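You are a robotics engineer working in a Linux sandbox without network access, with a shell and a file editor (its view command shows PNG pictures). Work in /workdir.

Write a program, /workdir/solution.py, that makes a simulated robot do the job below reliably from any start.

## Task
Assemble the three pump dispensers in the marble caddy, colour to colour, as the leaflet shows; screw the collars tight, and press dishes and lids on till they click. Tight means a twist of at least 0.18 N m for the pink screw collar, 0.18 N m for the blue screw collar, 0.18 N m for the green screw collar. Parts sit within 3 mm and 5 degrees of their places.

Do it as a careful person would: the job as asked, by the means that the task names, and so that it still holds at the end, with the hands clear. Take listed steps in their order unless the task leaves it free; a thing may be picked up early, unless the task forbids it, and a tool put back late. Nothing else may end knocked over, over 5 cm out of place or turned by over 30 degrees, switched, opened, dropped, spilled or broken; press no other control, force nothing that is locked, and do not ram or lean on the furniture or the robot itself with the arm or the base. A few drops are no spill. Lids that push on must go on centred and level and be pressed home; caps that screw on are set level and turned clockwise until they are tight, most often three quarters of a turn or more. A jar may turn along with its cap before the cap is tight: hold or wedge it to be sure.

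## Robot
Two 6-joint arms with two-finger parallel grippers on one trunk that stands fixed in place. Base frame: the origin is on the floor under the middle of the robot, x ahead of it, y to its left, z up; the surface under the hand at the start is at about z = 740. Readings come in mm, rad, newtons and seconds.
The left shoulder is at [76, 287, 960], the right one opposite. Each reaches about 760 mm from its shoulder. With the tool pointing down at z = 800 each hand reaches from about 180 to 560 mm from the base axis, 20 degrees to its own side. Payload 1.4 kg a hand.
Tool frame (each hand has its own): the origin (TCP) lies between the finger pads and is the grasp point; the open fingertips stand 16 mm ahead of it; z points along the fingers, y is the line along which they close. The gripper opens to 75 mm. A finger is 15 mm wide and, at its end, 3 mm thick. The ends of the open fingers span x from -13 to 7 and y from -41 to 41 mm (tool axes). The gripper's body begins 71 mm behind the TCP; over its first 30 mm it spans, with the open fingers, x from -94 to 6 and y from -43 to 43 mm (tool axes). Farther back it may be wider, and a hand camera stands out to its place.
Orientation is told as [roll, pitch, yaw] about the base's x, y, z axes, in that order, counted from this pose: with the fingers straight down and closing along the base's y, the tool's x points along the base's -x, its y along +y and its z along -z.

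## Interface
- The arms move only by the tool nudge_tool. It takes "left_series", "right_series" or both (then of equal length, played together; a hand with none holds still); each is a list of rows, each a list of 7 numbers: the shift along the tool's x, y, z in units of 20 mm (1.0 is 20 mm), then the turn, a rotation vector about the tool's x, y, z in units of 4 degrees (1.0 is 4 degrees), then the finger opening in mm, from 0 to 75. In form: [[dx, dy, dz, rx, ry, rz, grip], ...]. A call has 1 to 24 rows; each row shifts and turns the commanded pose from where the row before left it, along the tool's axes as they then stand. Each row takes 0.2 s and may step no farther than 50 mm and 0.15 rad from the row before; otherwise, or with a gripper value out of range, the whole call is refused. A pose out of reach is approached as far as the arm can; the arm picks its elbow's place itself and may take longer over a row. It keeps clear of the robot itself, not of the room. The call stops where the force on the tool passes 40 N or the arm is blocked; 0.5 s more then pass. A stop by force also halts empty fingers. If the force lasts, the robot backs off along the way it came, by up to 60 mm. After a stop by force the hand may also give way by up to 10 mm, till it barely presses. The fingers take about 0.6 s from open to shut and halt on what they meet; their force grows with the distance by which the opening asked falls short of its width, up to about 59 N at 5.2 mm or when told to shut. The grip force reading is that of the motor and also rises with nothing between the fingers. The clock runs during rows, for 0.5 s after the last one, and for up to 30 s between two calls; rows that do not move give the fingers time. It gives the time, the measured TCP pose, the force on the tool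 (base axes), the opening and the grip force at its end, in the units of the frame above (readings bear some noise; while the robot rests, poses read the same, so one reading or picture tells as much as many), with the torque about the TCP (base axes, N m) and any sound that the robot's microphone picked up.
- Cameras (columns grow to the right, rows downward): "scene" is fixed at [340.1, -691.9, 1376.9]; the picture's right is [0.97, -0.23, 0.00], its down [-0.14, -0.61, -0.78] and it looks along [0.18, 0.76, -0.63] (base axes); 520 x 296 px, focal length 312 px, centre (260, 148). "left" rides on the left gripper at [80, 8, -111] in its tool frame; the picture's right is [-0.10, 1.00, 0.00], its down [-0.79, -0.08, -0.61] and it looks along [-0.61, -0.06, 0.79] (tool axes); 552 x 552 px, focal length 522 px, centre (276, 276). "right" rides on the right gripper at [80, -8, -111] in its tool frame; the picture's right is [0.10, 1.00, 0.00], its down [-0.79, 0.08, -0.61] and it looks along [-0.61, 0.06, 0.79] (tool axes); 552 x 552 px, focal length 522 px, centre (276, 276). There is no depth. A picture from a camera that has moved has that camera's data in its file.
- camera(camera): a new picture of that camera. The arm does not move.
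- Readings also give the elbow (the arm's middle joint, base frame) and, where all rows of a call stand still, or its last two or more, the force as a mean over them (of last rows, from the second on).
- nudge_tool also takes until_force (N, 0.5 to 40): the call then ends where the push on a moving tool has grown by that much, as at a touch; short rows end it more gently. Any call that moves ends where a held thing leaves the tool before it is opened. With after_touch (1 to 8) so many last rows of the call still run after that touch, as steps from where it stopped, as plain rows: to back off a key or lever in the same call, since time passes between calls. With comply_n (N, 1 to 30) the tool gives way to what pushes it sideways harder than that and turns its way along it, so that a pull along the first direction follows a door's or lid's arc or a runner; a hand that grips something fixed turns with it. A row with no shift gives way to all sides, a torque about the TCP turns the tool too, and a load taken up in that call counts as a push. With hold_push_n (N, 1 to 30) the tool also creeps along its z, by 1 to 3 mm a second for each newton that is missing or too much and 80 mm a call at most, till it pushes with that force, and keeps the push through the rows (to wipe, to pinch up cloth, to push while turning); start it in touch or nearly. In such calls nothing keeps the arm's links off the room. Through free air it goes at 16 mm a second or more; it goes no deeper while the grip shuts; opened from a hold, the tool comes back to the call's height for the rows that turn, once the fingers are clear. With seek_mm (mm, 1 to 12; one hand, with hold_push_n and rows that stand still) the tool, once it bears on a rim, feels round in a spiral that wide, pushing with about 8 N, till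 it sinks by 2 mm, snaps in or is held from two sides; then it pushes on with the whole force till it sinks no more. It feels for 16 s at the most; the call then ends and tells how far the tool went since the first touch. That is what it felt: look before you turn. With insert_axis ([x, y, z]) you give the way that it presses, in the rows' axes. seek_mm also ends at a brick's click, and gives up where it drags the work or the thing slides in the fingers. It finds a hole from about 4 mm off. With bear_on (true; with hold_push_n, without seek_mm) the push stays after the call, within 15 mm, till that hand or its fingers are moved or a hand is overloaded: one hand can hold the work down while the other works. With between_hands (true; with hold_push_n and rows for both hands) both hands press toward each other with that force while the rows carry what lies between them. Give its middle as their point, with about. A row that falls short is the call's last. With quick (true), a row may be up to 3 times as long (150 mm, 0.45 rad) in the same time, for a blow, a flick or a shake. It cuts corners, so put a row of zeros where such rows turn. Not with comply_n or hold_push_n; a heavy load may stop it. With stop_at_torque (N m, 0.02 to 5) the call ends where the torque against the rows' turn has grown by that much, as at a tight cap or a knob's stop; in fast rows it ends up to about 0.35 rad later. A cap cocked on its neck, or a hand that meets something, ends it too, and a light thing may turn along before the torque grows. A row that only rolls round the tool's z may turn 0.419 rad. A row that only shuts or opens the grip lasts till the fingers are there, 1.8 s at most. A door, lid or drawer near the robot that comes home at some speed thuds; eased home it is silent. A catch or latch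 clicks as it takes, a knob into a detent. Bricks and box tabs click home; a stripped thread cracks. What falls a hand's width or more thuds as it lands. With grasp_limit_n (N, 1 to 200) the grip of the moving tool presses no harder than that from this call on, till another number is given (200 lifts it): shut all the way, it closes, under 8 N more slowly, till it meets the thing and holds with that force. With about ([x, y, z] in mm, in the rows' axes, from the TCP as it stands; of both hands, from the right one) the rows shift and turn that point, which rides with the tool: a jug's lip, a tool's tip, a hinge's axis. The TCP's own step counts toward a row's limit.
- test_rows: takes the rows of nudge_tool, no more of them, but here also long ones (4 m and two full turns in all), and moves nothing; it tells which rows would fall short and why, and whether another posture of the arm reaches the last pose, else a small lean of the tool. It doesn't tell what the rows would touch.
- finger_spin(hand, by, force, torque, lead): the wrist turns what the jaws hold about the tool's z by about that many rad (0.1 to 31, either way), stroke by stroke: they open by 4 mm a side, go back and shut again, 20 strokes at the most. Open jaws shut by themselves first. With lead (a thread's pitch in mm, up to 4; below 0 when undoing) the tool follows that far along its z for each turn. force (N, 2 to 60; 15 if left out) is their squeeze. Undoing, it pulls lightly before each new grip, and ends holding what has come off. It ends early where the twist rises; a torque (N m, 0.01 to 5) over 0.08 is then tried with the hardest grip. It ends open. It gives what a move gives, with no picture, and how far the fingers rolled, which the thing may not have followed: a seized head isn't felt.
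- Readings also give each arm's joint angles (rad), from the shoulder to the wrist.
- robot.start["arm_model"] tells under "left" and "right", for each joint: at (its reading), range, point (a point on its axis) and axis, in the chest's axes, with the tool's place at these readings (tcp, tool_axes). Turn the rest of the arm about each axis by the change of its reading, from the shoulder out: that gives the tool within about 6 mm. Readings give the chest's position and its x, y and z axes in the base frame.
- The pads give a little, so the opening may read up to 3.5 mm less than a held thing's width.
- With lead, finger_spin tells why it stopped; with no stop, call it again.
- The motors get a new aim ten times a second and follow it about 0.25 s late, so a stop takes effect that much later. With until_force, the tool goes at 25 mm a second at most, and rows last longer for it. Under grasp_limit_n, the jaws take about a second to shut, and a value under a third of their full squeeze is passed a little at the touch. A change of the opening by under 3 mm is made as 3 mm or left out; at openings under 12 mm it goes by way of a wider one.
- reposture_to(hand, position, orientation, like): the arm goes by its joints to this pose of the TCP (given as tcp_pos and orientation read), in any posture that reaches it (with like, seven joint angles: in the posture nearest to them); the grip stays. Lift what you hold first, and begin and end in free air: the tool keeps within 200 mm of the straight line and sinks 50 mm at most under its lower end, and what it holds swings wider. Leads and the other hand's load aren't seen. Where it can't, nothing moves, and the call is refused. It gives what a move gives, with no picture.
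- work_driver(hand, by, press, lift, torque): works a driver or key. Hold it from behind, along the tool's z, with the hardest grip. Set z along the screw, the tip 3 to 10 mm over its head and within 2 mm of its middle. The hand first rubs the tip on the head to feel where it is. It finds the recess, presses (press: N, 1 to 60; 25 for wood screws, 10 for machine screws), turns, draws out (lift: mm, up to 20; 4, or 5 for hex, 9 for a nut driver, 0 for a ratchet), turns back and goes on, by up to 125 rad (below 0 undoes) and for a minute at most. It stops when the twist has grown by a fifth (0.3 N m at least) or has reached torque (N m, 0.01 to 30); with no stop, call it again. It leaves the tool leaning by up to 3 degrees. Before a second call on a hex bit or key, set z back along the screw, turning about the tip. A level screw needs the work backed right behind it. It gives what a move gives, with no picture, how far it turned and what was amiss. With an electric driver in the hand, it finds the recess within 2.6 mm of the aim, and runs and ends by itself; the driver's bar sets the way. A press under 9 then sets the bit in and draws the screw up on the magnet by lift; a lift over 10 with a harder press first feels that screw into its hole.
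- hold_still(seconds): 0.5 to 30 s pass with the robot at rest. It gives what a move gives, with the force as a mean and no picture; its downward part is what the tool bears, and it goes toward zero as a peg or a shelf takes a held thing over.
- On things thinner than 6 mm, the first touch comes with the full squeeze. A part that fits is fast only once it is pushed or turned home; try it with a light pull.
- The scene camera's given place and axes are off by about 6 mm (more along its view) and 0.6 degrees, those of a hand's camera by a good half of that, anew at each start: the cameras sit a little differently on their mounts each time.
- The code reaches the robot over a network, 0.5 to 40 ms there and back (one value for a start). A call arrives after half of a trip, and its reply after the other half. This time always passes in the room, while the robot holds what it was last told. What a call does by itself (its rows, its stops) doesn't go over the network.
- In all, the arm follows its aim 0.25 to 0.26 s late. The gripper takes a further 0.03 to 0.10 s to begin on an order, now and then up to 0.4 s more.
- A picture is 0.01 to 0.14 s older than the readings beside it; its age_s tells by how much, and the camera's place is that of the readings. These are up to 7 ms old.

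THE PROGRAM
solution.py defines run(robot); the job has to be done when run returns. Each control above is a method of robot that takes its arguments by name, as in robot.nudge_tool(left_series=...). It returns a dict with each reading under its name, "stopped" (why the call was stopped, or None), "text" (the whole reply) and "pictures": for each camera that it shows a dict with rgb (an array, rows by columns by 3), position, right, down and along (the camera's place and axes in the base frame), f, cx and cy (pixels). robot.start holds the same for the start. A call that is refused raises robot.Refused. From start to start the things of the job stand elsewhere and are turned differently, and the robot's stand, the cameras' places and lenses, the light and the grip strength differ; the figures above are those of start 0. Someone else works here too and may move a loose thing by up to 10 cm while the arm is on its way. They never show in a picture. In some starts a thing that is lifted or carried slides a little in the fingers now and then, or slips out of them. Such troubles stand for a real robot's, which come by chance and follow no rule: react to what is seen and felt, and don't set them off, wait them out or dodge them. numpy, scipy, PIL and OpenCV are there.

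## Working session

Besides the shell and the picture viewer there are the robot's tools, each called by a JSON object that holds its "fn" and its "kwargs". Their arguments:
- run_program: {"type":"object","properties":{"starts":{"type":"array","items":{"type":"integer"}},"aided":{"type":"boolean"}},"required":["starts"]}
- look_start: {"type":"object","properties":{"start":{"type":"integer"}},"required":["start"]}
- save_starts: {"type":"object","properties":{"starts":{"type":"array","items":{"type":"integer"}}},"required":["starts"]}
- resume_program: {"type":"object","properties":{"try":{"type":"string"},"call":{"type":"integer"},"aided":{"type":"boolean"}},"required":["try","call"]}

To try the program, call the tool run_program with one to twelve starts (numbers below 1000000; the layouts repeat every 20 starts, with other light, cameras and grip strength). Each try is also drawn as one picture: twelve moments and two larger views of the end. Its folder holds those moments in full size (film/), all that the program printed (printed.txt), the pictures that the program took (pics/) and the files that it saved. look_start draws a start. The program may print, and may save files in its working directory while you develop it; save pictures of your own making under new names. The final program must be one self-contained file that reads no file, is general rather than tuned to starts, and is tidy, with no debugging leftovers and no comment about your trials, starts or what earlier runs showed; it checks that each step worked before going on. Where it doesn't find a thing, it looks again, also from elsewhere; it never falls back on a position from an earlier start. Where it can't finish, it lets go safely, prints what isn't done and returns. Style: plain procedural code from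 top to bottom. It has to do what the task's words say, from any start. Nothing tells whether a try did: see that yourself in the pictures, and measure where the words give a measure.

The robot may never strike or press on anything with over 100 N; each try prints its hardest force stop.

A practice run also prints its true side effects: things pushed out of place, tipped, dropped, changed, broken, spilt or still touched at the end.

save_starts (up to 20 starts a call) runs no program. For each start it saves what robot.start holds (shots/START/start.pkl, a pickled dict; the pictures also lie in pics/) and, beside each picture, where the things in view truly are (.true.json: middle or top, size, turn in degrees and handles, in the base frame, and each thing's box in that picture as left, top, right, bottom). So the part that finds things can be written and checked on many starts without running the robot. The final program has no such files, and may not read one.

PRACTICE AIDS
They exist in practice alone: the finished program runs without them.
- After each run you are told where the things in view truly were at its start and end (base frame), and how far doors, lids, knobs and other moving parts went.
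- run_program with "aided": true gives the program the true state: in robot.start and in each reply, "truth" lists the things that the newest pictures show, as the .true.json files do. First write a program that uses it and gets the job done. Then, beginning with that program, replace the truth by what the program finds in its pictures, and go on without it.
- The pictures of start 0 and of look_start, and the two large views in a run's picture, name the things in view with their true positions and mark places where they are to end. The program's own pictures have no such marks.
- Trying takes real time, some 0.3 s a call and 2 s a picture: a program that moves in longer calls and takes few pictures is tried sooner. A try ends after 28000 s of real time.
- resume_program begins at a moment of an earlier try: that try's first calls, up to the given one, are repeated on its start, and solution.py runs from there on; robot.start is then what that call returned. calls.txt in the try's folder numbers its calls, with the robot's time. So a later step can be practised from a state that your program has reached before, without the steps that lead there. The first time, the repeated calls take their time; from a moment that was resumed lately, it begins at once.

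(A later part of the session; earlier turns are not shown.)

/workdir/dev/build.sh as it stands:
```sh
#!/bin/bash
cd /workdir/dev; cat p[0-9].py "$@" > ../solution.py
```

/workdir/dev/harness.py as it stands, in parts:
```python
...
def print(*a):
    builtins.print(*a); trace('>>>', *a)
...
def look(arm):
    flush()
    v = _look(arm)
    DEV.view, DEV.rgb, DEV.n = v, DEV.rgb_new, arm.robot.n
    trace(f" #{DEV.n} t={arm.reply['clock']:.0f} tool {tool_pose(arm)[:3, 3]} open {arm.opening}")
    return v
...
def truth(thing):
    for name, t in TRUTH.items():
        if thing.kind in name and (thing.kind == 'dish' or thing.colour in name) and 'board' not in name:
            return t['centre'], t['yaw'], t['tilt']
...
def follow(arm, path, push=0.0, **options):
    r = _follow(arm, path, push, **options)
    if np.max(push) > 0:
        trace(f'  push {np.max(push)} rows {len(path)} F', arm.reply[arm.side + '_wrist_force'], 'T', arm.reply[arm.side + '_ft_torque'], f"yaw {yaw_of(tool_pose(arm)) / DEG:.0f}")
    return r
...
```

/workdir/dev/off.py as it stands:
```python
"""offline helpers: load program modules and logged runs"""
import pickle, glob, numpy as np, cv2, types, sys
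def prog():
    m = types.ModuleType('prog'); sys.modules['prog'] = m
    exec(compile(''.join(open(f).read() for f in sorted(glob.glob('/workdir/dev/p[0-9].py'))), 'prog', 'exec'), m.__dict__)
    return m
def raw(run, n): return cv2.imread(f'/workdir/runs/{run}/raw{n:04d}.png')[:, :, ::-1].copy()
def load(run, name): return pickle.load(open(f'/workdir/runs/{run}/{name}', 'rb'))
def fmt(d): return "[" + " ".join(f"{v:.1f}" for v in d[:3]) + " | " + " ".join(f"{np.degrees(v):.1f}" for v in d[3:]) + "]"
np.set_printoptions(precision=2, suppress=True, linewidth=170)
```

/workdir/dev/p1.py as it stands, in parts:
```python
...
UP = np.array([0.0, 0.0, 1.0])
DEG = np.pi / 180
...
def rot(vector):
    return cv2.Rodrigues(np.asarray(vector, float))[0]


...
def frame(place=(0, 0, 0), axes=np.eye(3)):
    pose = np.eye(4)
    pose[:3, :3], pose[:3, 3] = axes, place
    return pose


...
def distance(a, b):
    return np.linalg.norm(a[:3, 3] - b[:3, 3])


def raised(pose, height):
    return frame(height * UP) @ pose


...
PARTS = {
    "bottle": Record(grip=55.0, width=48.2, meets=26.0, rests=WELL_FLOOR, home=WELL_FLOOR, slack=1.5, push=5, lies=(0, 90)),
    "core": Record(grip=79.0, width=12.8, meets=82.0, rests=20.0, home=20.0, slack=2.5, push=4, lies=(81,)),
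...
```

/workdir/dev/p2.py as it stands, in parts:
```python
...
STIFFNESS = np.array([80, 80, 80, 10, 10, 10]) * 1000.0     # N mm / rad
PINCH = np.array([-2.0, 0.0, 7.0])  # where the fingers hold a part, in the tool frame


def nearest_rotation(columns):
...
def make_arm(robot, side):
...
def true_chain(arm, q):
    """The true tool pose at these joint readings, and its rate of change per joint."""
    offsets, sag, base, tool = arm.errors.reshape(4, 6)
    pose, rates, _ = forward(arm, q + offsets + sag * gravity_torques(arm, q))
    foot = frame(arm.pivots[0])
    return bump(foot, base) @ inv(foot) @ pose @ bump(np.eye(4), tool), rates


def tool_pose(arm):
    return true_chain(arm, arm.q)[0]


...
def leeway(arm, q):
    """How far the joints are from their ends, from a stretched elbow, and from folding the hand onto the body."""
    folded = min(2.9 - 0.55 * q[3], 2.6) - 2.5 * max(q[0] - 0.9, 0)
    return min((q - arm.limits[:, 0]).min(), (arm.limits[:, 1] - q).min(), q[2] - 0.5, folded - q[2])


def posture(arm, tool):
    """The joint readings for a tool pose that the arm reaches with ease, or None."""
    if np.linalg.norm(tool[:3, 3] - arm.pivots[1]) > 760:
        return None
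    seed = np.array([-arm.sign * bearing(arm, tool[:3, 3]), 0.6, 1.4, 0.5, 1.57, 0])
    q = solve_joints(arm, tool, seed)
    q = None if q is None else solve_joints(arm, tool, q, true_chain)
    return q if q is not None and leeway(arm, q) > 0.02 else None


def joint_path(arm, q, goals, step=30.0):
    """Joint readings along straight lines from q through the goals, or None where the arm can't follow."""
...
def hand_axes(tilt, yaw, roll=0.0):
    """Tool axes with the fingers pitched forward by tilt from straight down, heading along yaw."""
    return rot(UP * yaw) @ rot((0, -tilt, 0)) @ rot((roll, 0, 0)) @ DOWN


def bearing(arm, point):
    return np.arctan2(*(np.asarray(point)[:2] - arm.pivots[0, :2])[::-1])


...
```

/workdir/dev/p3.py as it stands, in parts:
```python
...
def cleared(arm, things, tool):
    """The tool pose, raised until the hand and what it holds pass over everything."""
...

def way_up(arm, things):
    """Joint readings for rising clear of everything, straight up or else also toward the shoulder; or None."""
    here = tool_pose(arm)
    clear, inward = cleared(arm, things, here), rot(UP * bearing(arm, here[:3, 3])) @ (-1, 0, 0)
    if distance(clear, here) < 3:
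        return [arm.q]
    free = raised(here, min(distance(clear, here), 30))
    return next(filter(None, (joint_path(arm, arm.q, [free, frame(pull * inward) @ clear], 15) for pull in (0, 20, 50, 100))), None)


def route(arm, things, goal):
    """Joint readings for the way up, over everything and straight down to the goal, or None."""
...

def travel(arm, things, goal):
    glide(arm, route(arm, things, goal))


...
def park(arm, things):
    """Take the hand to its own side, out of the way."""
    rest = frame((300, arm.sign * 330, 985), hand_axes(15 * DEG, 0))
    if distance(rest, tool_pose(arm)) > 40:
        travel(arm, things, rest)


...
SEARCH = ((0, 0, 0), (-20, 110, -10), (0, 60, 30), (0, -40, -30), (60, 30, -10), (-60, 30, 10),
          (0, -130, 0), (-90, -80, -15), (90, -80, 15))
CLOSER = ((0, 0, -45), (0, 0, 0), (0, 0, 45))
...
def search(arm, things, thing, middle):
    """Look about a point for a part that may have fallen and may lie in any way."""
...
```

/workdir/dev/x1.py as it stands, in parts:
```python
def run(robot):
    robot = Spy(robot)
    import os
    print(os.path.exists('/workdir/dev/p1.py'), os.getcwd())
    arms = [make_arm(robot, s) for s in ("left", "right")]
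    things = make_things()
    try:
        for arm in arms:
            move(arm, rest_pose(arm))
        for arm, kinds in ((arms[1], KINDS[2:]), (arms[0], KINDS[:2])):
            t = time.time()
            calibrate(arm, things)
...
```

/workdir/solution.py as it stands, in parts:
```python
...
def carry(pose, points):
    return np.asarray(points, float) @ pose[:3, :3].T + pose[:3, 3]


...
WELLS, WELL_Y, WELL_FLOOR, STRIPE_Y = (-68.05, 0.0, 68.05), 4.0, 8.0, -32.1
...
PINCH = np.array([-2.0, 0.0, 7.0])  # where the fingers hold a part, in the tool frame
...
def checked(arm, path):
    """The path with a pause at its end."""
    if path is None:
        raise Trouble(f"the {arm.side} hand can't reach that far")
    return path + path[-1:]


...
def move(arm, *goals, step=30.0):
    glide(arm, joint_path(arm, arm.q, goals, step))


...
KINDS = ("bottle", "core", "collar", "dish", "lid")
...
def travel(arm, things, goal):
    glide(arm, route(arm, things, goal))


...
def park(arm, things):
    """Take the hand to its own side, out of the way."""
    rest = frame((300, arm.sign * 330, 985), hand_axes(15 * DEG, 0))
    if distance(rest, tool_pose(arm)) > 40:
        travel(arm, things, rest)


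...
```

```bash
cd /workdir; grep -n -B3 "reach that far" runs/028_start*/trace.txt | cut -c1-170 | head -50; ./py - <<'E'
from off import *
P=prog()
S=load('028_start4','start.pkl'); a=P.make_arm(P.Record(start=S),'left'); print(a.limits)
E
```

```text
runs/028_start4/trace.txt-480-  !437 None thud
runs/028_start4/trace.txt-481-DROP pink core 0.2 21 [410.12 248.41 970.77]
runs/028_start4/trace.txt-482->>> dropped pink core u=0.2
runs/028_start4/trace.txt:483:>>> the left hand can't reach that far
runs/028_start4/trace.txt:484:>>> the left hand can't reach that far
runs/028_start4/trace.txt:485:>>> the left hand can't reach that far
runs/028_start4/trace.txt:486:>>> the left hand can't reach that far
runs/028_start4/trace.txt-487-CHECKPOINT core_pink 440
runs/028_start4/trace.txt:488:>>> the left hand can't reach that far
runs/028_start4/trace.txt:489:>>> the left hand can't reach that far
runs/028_start4/trace.txt:490:>>> the left hand can't reach that far
runs/028_start4/trace.txt:491:>>> the left hand can't reach that far
runs/028_start4/trace.txt:492:>>> the left hand can't reach that far
runs/028_start4/trace.txt-493->>> enough
runs/028_start4/trace.txt:494:>>> the left hand can't reach that far
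--
runs/028_start7/trace.txt-174-  !163 None thud
runs/028_start7/trace.txt-175-DROP pink bottle 0.4 14 [480.91 269.25 930.51]
runs/028_start7/trace.txt-176->>> dropped pink bottle u=0.4
runs/028_start7/trace.txt:177:>>> the left hand can't reach that far
runs/028_start7/trace.txt:178:>>> the left hand can't reach that far
runs/028_start7/trace.txt:179:>>> the left hand can't reach that far
runs/028_start7/trace.txt:180:>>> the left hand can't reach that far
runs/028_start7/trace.txt-181-CHECKPOINT bottle_pink 166
runs/028_start7/trace.txt:182:>>> the left hand can't reach that far
runs/028_start7/trace.txt:183:>>> the left hand can't reach that far
runs/028_start7/trace.txt:184:>>> the left hand can't reach that far
runs/028_start7/trace.txt:185:>>> the left hand can't reach that far
runs/028_start7/trace.txt:186:>>> the left hand can't reach that far
runs/028_start7/trace.txt-187-CHECKPOINT core_green 166
runs/028_start7/trace.txt-188-PLAN green core {'side': 'left', 'cost': 8.9, 'tilt': 50.0, 'roll': 0.0, 'swing': 0.0, 'pick_yaw': -41.9, 'place_yaw': -37.3} 2.4s
runs/028_start7/trace.txt:189:>>> the left hand can't reach that far
runs/028_start7/trace.txt:190:>>> the left hand can't reach that far
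runs/028_start7/trace.txt:191:>>> the left hand can't reach that far
runs/028_start7/trace.txt:192:>>> the left hand can't reach that far
runs/028_start7/trace.txt:193:>>> the left hand can't reach that far
runs/028_start7/trace.txt-194-CHECKPOINT core_blue 166
runs/028_start7/trace.txt-195-PLAN blue core {'side': 'left', 'cost': 7.0, 'tilt': 35.0, 'roll': 0.0, 'swing': 0.0, 'pick_yaw': 26.9, 'place_yaw': -31.0} 2.0s
runs/028_start7/trace.txt:196:>>> the left hand can't reach that far
runs/028_start7/trace.txt:197:>>> the left hand can't reach that far
runs/028_start7/trace.txt:198:>>> the left hand can't reach that far
runs/028_start7/trace.txt:199:>>> the left hand can't reach that far
runs/028_start7/trace.txt:200:>>> the left hand can't reach that far
runs/028_start7/trace.txt-201-CHECKPOINT core_green 166
runs/028_start7/trace.txt:202:>>> the left hand can't reach that far
runs/028_start7/trace.txt:203:>>> the left hand can't reach that far
runs/028_start7/trace.txt:204:>>> the left hand can't reach that far
runs/028_start7/trace.txt:205:>>> the left hand can't reach that far
runs/028_start7/trace.txt:206:>>> the left hand can't reach that far
runs/028_start7/trace.txt-207-CHECKPOINT core_blue 166
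[[-2.55  2.99]
 [-1.51  2.03]
 [ 0.06  3.02]
 [-1.51  1.51]
 [ 0.06  3.08]
 [-2.03  2.03]]
```

```bash
cd /workdir; cat > /tmp/t2.py <<'E'
from off import *
P=prog(); D=P.DEG
for run,ck in (('028_start4','core_pink'),('028_start7','bottle_pink')):
    S=load(run,'start.pkl'); A,T,n=load(run,ck+'.ck'); arm=P.Record(robot=P.Record(start=S),**A['left'])
    print(n, arm.q, P.tool_pose(arm)[:3,3], arm.held and arm.held.name)
    up=P.way_up(arm,T); print('up',None if up is None else up[-1], P.distance(P.cleared(arm,T,P.tool_pose(arm)),P.tool_pose(arm)))
    rest=P.frame((300,330,985),P.hand_axes(15*D,0)); r=P.route(arm,T,rest); print('route',r and len(r))
E
./py /tmp/t2.py
```

```text
440 [0.13 0.6  1.09 1.51 1.57 0.02] [409.91 248.44 970.57] None
up None 39.11922528317723
route None
166 [ 0.12  0.84  0.83  1.46  1.59 -0.17] [481.31 269.06 930.01] None
up None 53.47363739978027
route None
```

```bash
cd /workdir; cat > /tmp/t3.py <<'E'
from off import *
import re
for d in sorted(glob.glob('/workdir/runs/02[4-8]_start*')):
    run=d.split('/')[-1]
    try: L=load(run,'log.pkl')
    except Exception: continue
    for name,kw,r in L:
        t=r.get('text','')
        if 'would meet' in t or 'out of reach' in t:
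            side='left' if 'left_series' in kw else 'right'
            m=re.search(r'[^.\n]*(would meet|out of reach)[^.\n]*',t)
            print(run,r['n'],side,np.round(r[side+'_tcp_pos']),np.round(np.degrees(r[side+'_orientation'])),np.round(np.array(r[side+'_joint angles'])[[0,1,3,4,5,6]],2),m.group(0)[-60:])
E
./py /tmp/t3.py | head -30
```

```text
028_start0 285 right [285. 198. 879.] [-26.  22. 139.] [ 1.37  1.03  0.87  0.98  2.1  -1.22] 24 (row 24: the arm would meet the robot's body; short by 10
028_start0 295 right [311. 164. 887.] [-17.   7. 126.] [ 1.22  1.09  0.6   1.27  1.83 -1.01] : row 8 (row 8: the arm would meet the other arm; short by 4
028_start0 309 right [288. 196. 874.] [-26.  22. 138.] [ 1.36  1.06  0.85  1.    2.11 -1.2 ] 14 (row 14: the arm would meet the robot's body; short by 10
028_start0 311 right [200. 220. 888.] [-19. -11. 128.] [ 1.4   0.9   0.93  0.95  1.66 -0.83] ow 10 (row 10: the arm would meet the other arm; short by 16
028_start8 410 right [267. 321. 854.] [ 33. -39.  12.] [1.25 1.04 0.98 0.27 1.75 0.76] 10 (row 10: the arm would meet the robot's body; short by 15
028_start8 424 right [177. 287. 905.] [ -5. -39.  70.] [1.42 0.95 0.83 0.7  1.78 0.15] : row 9 (row 9: the arm would meet the other arm; short by 8
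028_start8 438 right [174. 284. 905.] [ -4. -42.  70.] [1.42 0.86 1.02 0.55 1.78 0.16] row 10 (row 10: the arm would meet the other arm; short by 8
028_start8 446 right [193. 301. 902.] [ -0. -44.  44.] [1.44 1.1  0.59 0.82 2.03 0.53] ow 17 (row 17: the arm would meet the other arm; short by 11
028_start8 448 left [353. 317. 990.] [ -3. -20.  -0.] [-0.1  -0.07  1.85  1.02  1.48 -0.1 ]  row 4 (row 4: the arm would meet the other arm; short by 27
028_start8 450 left [354. 318. 990.] [ -3. -20.  -0.] [-0.1  -0.07  1.85  1.01  1.48 -0.1 ]  row 3 (row 3: the arm would meet the other arm; short by 32
028_start8 452 left [354. 318. 990.] [ -3. -20.  -0.] [-0.1  -0.07  1.85  1.01  1.48 -0.1 ]  row 3 (row 3: the arm would meet the other arm; short by 30
028_start8 454 left [354. 318. 990.] [ -3. -20.  -0.] [-0.1  -0.07  1.85  1.01  1.48 -0.1 ]  row 3 (row 3: the arm would meet the other arm; short by 31
028_start8 456 left [354. 318. 990.] [ -3. -20.  -0.] [-0.1  -0.07  1.85  1.01  1.48 -0.1 ]  row 3 (row 3: the arm would meet the other arm; short by 31
028_start8 468 right [177. 283. 907.] [ -5. -38.  67.] [1.42 0.96 0.81 0.74 1.81 0.2 ] : row 8 (row 8: the arm would meet the other arm; short by 8
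028_start8 482 right [173. 283. 910.] [ -3. -45.  69.] [1.42 0.8  1.13 0.44 1.77 0.15] ow 11 (row 11: the arm would meet the other arm; short by 20
028_start8 496 right [174. 286. 902.] [ -4. -42.  72.] [1.42 0.86 1.04 0.52 1.75 0.12] row 12 (row 12: the arm would meet the other arm; short by 8
028_start8 508 right [172. 283. 911.] [ -3. -46.  71.] [1.42 0.78 1.19 0.39 1.75 0.13] : row 8 (row 8: the arm would meet the other arm; short by 9
028_start8 520 right [177. 289. 903.] [ -5. -41.  73.] [1.42 0.9  0.97 0.57 1.75 0.11] ow 10 (row 10: the arm would meet the other arm; short by 11
```

```bash
cd /workdir; cat > /tmp/t3.py <<'E'
from off import *
for d in sorted(glob.glob('/workdir/runs/02[4-7]_start*')):
    run=d.split('/')[-1]
    try: L=load(run,'log.pkl')
    except Exception: continue
    out=[]
    for side,sg in (('left',1),('right',-1)):
        R=[r for n,kw,r in L if side+'_series' in kw]
        q=np.array([r[side+'_joint angles'][0] for r in R]); p=np.array([r[side+'_tcp_pos'] for r in R])
        dd=np.linalg.norm(p[:,:2]-(300,-sg*330),axis=1)
        out.append(f"{side} q0 max {q.max():.2f} dmin {dd.min():.0f}")
    print(run,*out)
E
./py /tmp/t3.py
```

```text
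024_start10 left q0 max 0.74 dmin 341 right q0 max 0.90 dmin 277
024_start11 left q0 max 0.78 dmin 333 right q0 max 0.90 dmin 258
024_start13 left q0 max 0.85 dmin 331 right q0 max 0.90 dmin 275
024_start14 left q0 max 0.76 dmin 338 right q0 max 0.90 dmin 252
024_start15 left q0 max 0.76 dmin 347 right q0 max 0.88 dmin 283
024_start16 left q0 max 0.78 dmin 338 right q0 max 0.89 dmin 284
024_start17 left q0 max 0.88 dmin 331 right q0 max 0.85 dmin 304
024_start18 left q0 max 0.84 dmin 324 right q0 max 0.92 dmin 270
024_start6 left q0 max 0.75 dmin 339 right q0 max 0.88 dmin 285
024_start7 left q0 max 0.91 dmin 305 right q0 max 0.89 dmin 284
024_start8 left q0 max 0.76 dmin 332 right q0 max 0.91 dmin 262
025_start3 left q0 max 0.32 dmin 441 right q0 max 0.51 dmin 471
026_start17 left q0 max 0.78 dmin 330 right q0 max 0.85 dmin 303
026_start3 left q0 max 0.75 dmin 366 right q0 max 0.86 dmin 297
026_start5 left q0 max 0.80 dmin 327 right q0 max 0.87 dmin 298
026_start9 left q0 max 0.81 dmin 329 right q0 max 0.89 dmin 277
027_start0 left q0 max 0.96 dmin 317 right q0 max 0.89 dmin 306
027_start1 left q0 max 0.90 dmin 349 right q0 max 0.90 dmin 288
027_start2 left q0 max 1.12 dmin 330 right q0 max 1.03 dmin 292
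027_start4 left q0 max 0.77 dmin 360 right q0 max 1.07 dmin 161
```

```bash
cd /workdir; ./py - <<'E'
def sub(p,a,b):
    s=open(p).read(); assert s.count(a)==1,(p,a,s.count(a)); open(p,'w').write(s.replace(a,b))
s=open('dev/p3.py').read()
old=s[s.index('def way_up'):s.index('def travel')]
new='''def hoisted(arm, things, q):
    """The joint readings with the shoulder raised until the hand passes over everything."""
    for _ in range(3):
        tool, rates = true_chain(arm, q)
        q = q + np.eye(6)[1] * distance(cleared(arm, things, tool), tool) / rates[2, 1]
    return q


def way_up(arm, things):
    """Joint readings for rising clear of everything: straight up, or also toward the shoulder, or by the shoulder alone."""
    here = tool_pose(arm)
    clear, inward = cleared(arm, things, here), rot(UP * bearing(arm, here[:3, 3])) @ (-1, 0, 0)
    if distance(clear, here) < 3:
        return [arm.q]
    free = raised(here, min(distance(clear, here), 30))
    paths = (joint_path(arm, arm.q, [free, frame(pull * inward) @ clear], 15) for pull in (0, 20, 50, 100))
    return next(filter(None, paths), list(np.linspace(arm.q, hoisted(arm, things, arm.q), 8)))


def route(arm, things, goal):
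    """Joint readings for the way up, over everything and straight down to the goal, or None."""
    top = posture(arm, cleared(arm, things, goal))
    down = None if top is None or posture(arm, goal) is None else joint_path(arm, top, [goal], 20.0)
    if down is None:
        return None
    up = way_up(arm, things)
    over = np.linspace(up[-1], top, int(np.abs(top - up[-1]).max() / 0.08) + 2)
    return up + [hoisted(arm, things, q) for q in over] + [top] + down


'''
open('dev/p3.py','w').write(s.replace(old,new))
sub('dev/p3.py','rest = frame((300, arm.sign * 330, 985), hand_axes(15 * DEG, 0))','rest = frame(PARKED * (1, arm.sign, 1), hand_axes(15 * DEG, 0))')
sub('dev/p3.py','''          (0, -130, 0), (-90, -80, -15), (90, -80, 15))''','''          (0, -130, 0), (-90, -80, -15), (90, -80, 15), (-160, -160, 0), (-150, 20, 0), (100, 130, 0), (0, -260, 0))''')
sub('dev/p2.py','''# where the fingers hold a part, in the tool frame
''','''# where the fingers hold a part, in the tool frame
PARKED = np.array([300.0, 330.0, 985.0])    # where the left hand waits; the right one waits opposite
''')
sub('dev/p2.py','''    """How far the joints are from their ends, from a stretched elbow, and from folding the hand onto the body."""''','''    """How far the joints are from their ends, from a stretched elbow, and from bringing the arm onto the body."""''')
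sub('dev/p2.py','q[2] - 0.5, folded - q[2])','1.18 - q[0], q[2] - 0.5, folded - q[2])')
sub('dev/p2.py','''    if np.linalg.norm(tool[:3, 3] - arm.pivots[1]) > 760:
''','''    if np.linalg.norm(tool[:3, 3] - arm.pivots[1]) > 760 or np.hypot(*(tool[:2, 3] - PARKED[:2] * (1, -arm.sign))) < 190:
''')
sub('dev/p2.py','''that the arm reaches with ease, or None."""''','''that the arm reaches with ease and clear of the other hand, or None."""''')
sub('dev/p1.py','"bottle": Record(grip=55.0','"bottle": Record(grip=47.0')
E
./py /tmp/t2.py; (./py dev/t_plan.py nom 0 7 13 &  ./py dev/t_plan.py far 0 45 90 135 180 270; wait)
```

```text
440 [0.13 0.6  1.09 1.51 1.57 0.02] [409.91 248.44 970.57] None
up [0.13 0.49 1.09 1.51 1.57 0.02] 39.11922528317723
route 22
166 [ 0.12  0.84  0.83  1.46  1.59 -0.17] [481.31 269.06 930.01] None
up [ 0.12  0.71  0.83  1.46  1.59 -0.17] 53.47363739978027
route 26
0 gbot l25,-18,0(9) bbot l20,-18,0(9) pbot l20,-18,-0(8) gcor l30,13,-38(7) bcor l25,23,-31(6) pcor l20,1,-24(6) pcol r35,98,44(7) screw r35,44~30(3) bcol r25,86,39(7) screw r30,39~30(3) gcol r15,-3,32(6) screw r20,32~30(2) pdis r35,19,44(7) bdis r30,8,39(6) gdis r20,-3,32(5) plid r35,-3,44(6) blid r30,15,39(5) glid r25,6,32(5) 26s
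0 gbot l50,-18,-0(15) pcol r50,-52,23(10) pdis r50,-41,38(10) plid r50,-3,38(10) 27s
7 gbot l25,-20,0(9) bbot l20,-20,-0(9) pbot l20,-20,0(8) gcor l30,16,-38(7) bcor l25,25,-31(6) pcor l20,5,-24(6) pcol r35,97,44(7) screw r35,44~30(3) bcol r25,84,39(7) screw r30,39~30(3) gcol r15,-5,32(5) screw r20,32~30(2) pdis r35,18,44(7) bdis r30,7,39(6) gdis r20,-4,32(5) plid r35,-3,44(6) blid r30,15,39(5) glid r25,6,32(5) 26s
45 pcolRELAY[370, 0] l20,-44,-14(5) bcol r50,-67,25(9) bdis r50,-53,40(8) plid r55,-3,44(14) blid r50,16,40(8) 34s
13 gbot l25,1,0(7) bbot l25,1,0(7) pbot l20,1,0(7) gcor l30,14,-38(7) bcor l25,26,-31(6) pcor l20,2,-24(6) pcol r35,99,44(7) screw r35,44~30(3) bcol r25,86,39(7) screw r30,39~30(3) gcol r15,-3,32(6) screw r20,32~30(2) pdis r35,19,44(7) bdis r30,9,39(6) gdis r20,-3,32(5) plid r35,-2,44(6) blid r30,16,39(5) glid r25,7,32(5) 27s
90 pcol r50,-53,65(10) pdis r50,-42,50(9) plid r50,-3,50(9) 28s
135  26s
180  24s
270 gbot l50,-0,0(15) 25s
```

```bash
cd /workdir; cat > /tmp/t4.py <<'E'
from off import *
for d in sorted(glob.glob('/workdir/runs/02[0-8]_start*')):
    run=d.split('/')[-1]
    try: L=load(run,'log.pkl')
    except Exception: continue
    first={}; msg=[]; seen=set()
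    for n,kw,r in L[:140]:
        for t in r.get('truth') or []:
            nm=t['name']; c=np.array(t['centre'])
            first.setdefault(nm,c)
            if nm not in seen and np.linalg.norm((c-first[nm])[:2])>8 and abs(c[2]-first[nm][2])<2 and 'bottle' not in nm:
                seen.add(nm); msg.append(f"{nm}@{r['n']} {first[nm]}->{c} yaw {t['yaw']}")
    if msg: print(run,msg)
E
./py /tmp/t4.py; grep -l "not where it was" runs/02[0-6]*/trace.txt
```

```text
020_start1 ['steel pump dish@1 [ 443. -177.  757.]->[ 443. -252.  757.] yaw -90.0', 'pink pump core@137 [380. 304. 795.]->[366. 336. 795.] yaw -100.0', 'blue pump core@137 [401. 453. 795.]->[397. 482. 795.] yaw -102.0', 'green pump core@137 [391. 378. 795.]->[382. 409. 795.] yaw -114.0']
020_start12 ['steel pump dish@1 [ 401. -175.  757.]->[ 406. -250.  757.] yaw -86.0']
020_start2 ['steel pump dish@1 [ 420. -170.  757.]->[ 424. -245.  757.] yaw -87.0']
020_start6 ['steel pump dish@1 [ 443. -177.  757.]->[ 443. -252.  757.] yaw -90.0']
023_start1 ['steel pump dish@1 [ 443. -177.  757.]->[ 443. -252.  757.] yaw -90.0']
023_start12 ['steel pump dish@1 [ 401. -175.  757.]->[ 406. -250.  757.] yaw -86.0']
023_start2 ['steel pump dish@1 [ 420. -170.  757.]->[ 424. -245.  757.] yaw -87.0']
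023_start3 ['steel pump dish@1 [ 441. -176.  757.]->[ 445. -250.  757.] yaw -87.0']
023_start4 ['steel pump dish@1 [ 444. -174.  757.]->[ 440. -249.  757.] yaw -93.0']
023_start5 ['steel pump dish@1 [ 443. -177.  757.]->[ 443. -252.  757.] yaw -90.0']
024_start10 ['steel pump dish@1 [ 446. -169.  757.]->[ 446. -244.  757.] yaw -90.0']
024_start11 ['steel pump dish@1 [ 443. -177.  757.]->[ 443. -252.  757.] yaw -90.0']
024_start13 ['steel pump dish@1 [ 437. -168.  757.]->[ 436. -243.  757.] yaw -91.0']
024_start14 ['steel pump dish@1 [ 445. -175.  757.]->[ 444. -250.  757.] yaw -91.0']
024_start15 ['steel pump dish@1 [ 428. -178.  757.]->[ 429. -253.  757.] yaw -89.0']
024_start16 ['steel pump dish@1 [ 412. -174.  757.]->[ 409. -249.  757.] yaw -93.0']
024_start17 ['steel pump dish@1 [ 433. -173.  757.]->[ 427. -247.  757.] yaw -94.0']
024_start18 ['steel pump dish@1 [ 443. -177.  757.]->[ 443. -252.  757.] yaw -90.0']
024_start6 ['steel pump dish@1 [ 443. -177.  757.]->[ 443. -252.  757.] yaw -90.0']
024_start7 ['steel pump dish@1 [ 443. -177.  757.]->[ 443. -252.  757.] yaw -90.0']
024_start8 ['steel pump dish@1 [ 443. -177.  757.]->[ 443. -252.  757.] yaw -90.0']
025_start3 ['steel pump dish@1 [ 441. -176.  757.]->[ 445. -250.  757.] yaw -87.0']
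026_start17 ['steel pump dish@1 [ 433. -173.  757.]->[ 427. -247.  757.] yaw -94.0']
026_start3 ['steel pump dish@1 [ 441. -176.  757.]->[ 445. -250.  757.] yaw -87.0']
026_start5 ['steel pump dish@1 [ 443. -177.  757.]->[ 443. -252.  757.] yaw -90.0']
026_start9 ['steel pump dish@1 [ 428. -172.  757.]->[ 424. -247.  757.] yaw -93.0']
027_start0 ['steel pump dish@1 [ 445. -171.  757.]->[ 440. -246.  757.] yaw -93.0']
027_start1 ['steel pump dish@1 [ 443. -177.  757.]->[ 443. -252.  757.] yaw -90.0']
027_start2 ['steel pump dish@1 [ 420. -170.  757.]->[ 424. -245.  757.] yaw -87.0']
027_start4 ['steel pump dish@1 [ 444. -174.  757.]->[ 440. -249.  757.] yaw -93.0']
028_start0 ['steel pump dish@1 [ 445. -171.  757.]->[ 440. -246.  757.] yaw -93.0']
028_start1 ['steel pump dish@1 [ 443. -177.  757.]->[ 443. -252.  757.] yaw -90.0']
028_start2 ['steel pump dish@1 [ 420. -170.  757.]->[ 424. -245.  757.] yaw -87.0']
028_start4 ['steel pump dish@1 [ 444. -174.  757.]->[ 440. -249.  757.] yaw -93.0']
028_start7 ['steel pump dish@1 [ 443. -177.  757.]->[ 443. -252.  757.] yaw -90.0']
028_start8 ['steel pump dish@1 [ 443. -177.  757.]->[ 443. -252.  757.] yaw -90.0']
runs/020_start1/trace.txt
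runs/020_start6/trace.txt
runs/023_start2/trace.txt
runs/024_start11/trace.txt
runs/024_start15/trace.txt
runs/024_start18/trace.txt
runs/024_start6/trace.txt
runs/024_start8/trace.txt
runs/026_start17/trace.txt
runs/026_start3/trace.txt
```

```bash
cd /workdir; for f in runs/02[0346]*/trace.txt; do echo "$f: $(grep '>>>' $f | grep -v -E 'assembled|cpu' | cut -c5-60 | tr '\n' ';')"; done | cut -c6-200; cat > /tmp/t4.py <<'E'
from off import *
for d in sorted(glob.glob('/workdir/runs/02[0-6]_start*')):
    run=d.split('/')[-1]
    try: L=load(run,'log.pkl')
    except Exception: continue
    first={}; msg=[]; seen=set()
    for n,kw,r in L:
        for t in r.get('truth') or []:
            nm=t['name']; c=np.array(t['centre'])
            first.setdefault(nm,c)
            if nm not in seen and np.linalg.norm((c-first[nm])[:2])>8 and abs(c[2]-first[nm][2])<0.5 and 'dish' not in nm and (np.linalg.norm(c[:2]-(487,40))>80 or 'caddy' in nm):
                seen.add(nm); msg.append(f"{nm}@{r['n']} {(c-first[nm])[:2]}")
    if msg: print(run,msg)
E
./py /tmp/t4.py
```

```text
020_start1/trace.txt: the green core is not where it was; trying again;the green core is not where it was; trying again;the green core is not where it was; trying again;the green core is not wher
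020_start12/trace.txt: the pink bottle can't be seen; trying again;the pink bottle can't be seen; trying again;the pink bottle can't be seen; trying again;the pink bottle can't be seen; trying ag
020_start2/trace.txt: s, things = prepare(robot);
020_start6/trace.txt: the pink bottle is not where it was; trying again;the pink bottle can't be seen; trying again;
023_start1/trace.txt: the caddy can't be seen under the blue collar;the caddy can't be found;the caddy can't be found;the caddy can't be found;the caddy can't be found;the caddy can't be found;th
023_start12/trace.txt: the caddy can't be seen under the blue collar;the caddy can't be found;the caddy can't be found;the blue collar needs another grasp;the blue bottle can't be made out;the bl
023_start2/trace.txt: the blue dish is not where it was;the caddy can't be seen under the pink lid;
023_start3/trace.txt: the caddy can't be seen under the pink collar;the right hand did not get through (stopped in row 6 (ri;the blue dish can't be found;the blue dish can't be found;the blue dis
023_start4/trace.txt: 
023_start5/trace.txt: the blue core is not in the fingers as it should be;the blue core is not in the fingers as it should be;the blue core is not in the fingers as it should be;the blue core is 
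024_start10/trace.txt: 
024_start11/trace.txt: the pink lid is not where it was;
024_start13/trace.txt: 
024_start14/trace.txt: 
024_start15/trace.txt: the green dish is not where it was;
024_start16/trace.txt: 
024_start17/trace.txt: 
024_start18/trace.txt: the green bottle is not where it was;
024_start6/trace.txt: the green bottle is not where it was;
024_start7/trace.txt: 
024_start8/trace.txt: the pink dish is not where it was;the blue lid can't be seen on the blue bottle;
024_start9/trace.txt: 
026_start17/trace.txt: the pink lid is not where it was;
026_start3/trace.txt: the blue dish is not where it was;the pink lid does not go on;
026_start5/trace.txt: 
026_start9/trace.txt: 
020_start1 ['pink pump core@137 [-14.  32.]', 'blue pump core@137 [-4. 29.]', 'green pump core@137 [-9. 31.]']
020_start6 ['pink square bottle@89 [-57.  78.]']
023_start1 ['blue square bottle@437 [-128. -540.]']
023_start3 ['blue dust lid@573 [10. -1.]']
024_start11 ['pink dust lid@598 [-95.  16.]']
024_start18 ['green square bottle@49 [-52.  20.]']
024_start6 ['green square bottle@47 [-56.  21.]']
026_start17 ['pink dust lid@586 [-53.  13.]']
```

```bash
cd /workdir; cat > dev/x13.py <<'E'


# practice: drag the caddy elsewhere without telling the program, or let go of parts on purpose
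import os
SCENES = [(95, 0), (65, 65), (65, -65), (-60, 70), 'drop', 'drop', 'drop', 'drop']
for k in range(99):
    try: os.mkdir(f'/workdir/dev/lock/{k}'); break
    except FileExistsError: pass
SCENE = SCENES[k % len(SCENES)]
DROP_KINDS = KINDS[2:] if SCENE == 'drop' else ('none',)
fit = _fit2
_prepare = prepare
def prepare(arms, things):
    print('scene', SCENE)
    _prepare(arms, things)
    if SCENE != 'drop':
        arm = arms['left']; arm.grip = 36
        axes = hand_axes(32 * DEG, 0)
        tool = frame(carry(things['caddy'].pose, (0, WELL_Y + 7, 23)) - axes @ PINCH, axes)
        travel(arm, things, raised(tool, 30)); move(arm, tool, step=4)
        goal = frame((*SCENE, 0)) @ tool
        for more in (1, 1.12):
            goal = frame((SCENE[0] * more, SCENE[1] * more, 0)) @ tool
            follow(arm, checked(arm, joint_path(arm, arm.q, [goal], 4)))
        follow(arm, [arm.q] * 2)
        look(arm); print('caddy now', truth(things['caddy']))
        park(arm, things)
E
rm -rf dev/lock; mkdir dev/lock; dev/build.sh harness.py x12.py x13.py; ./py -c "import ast;ast.parse(open('solution.py').read())"
```

```text
(no output)
```

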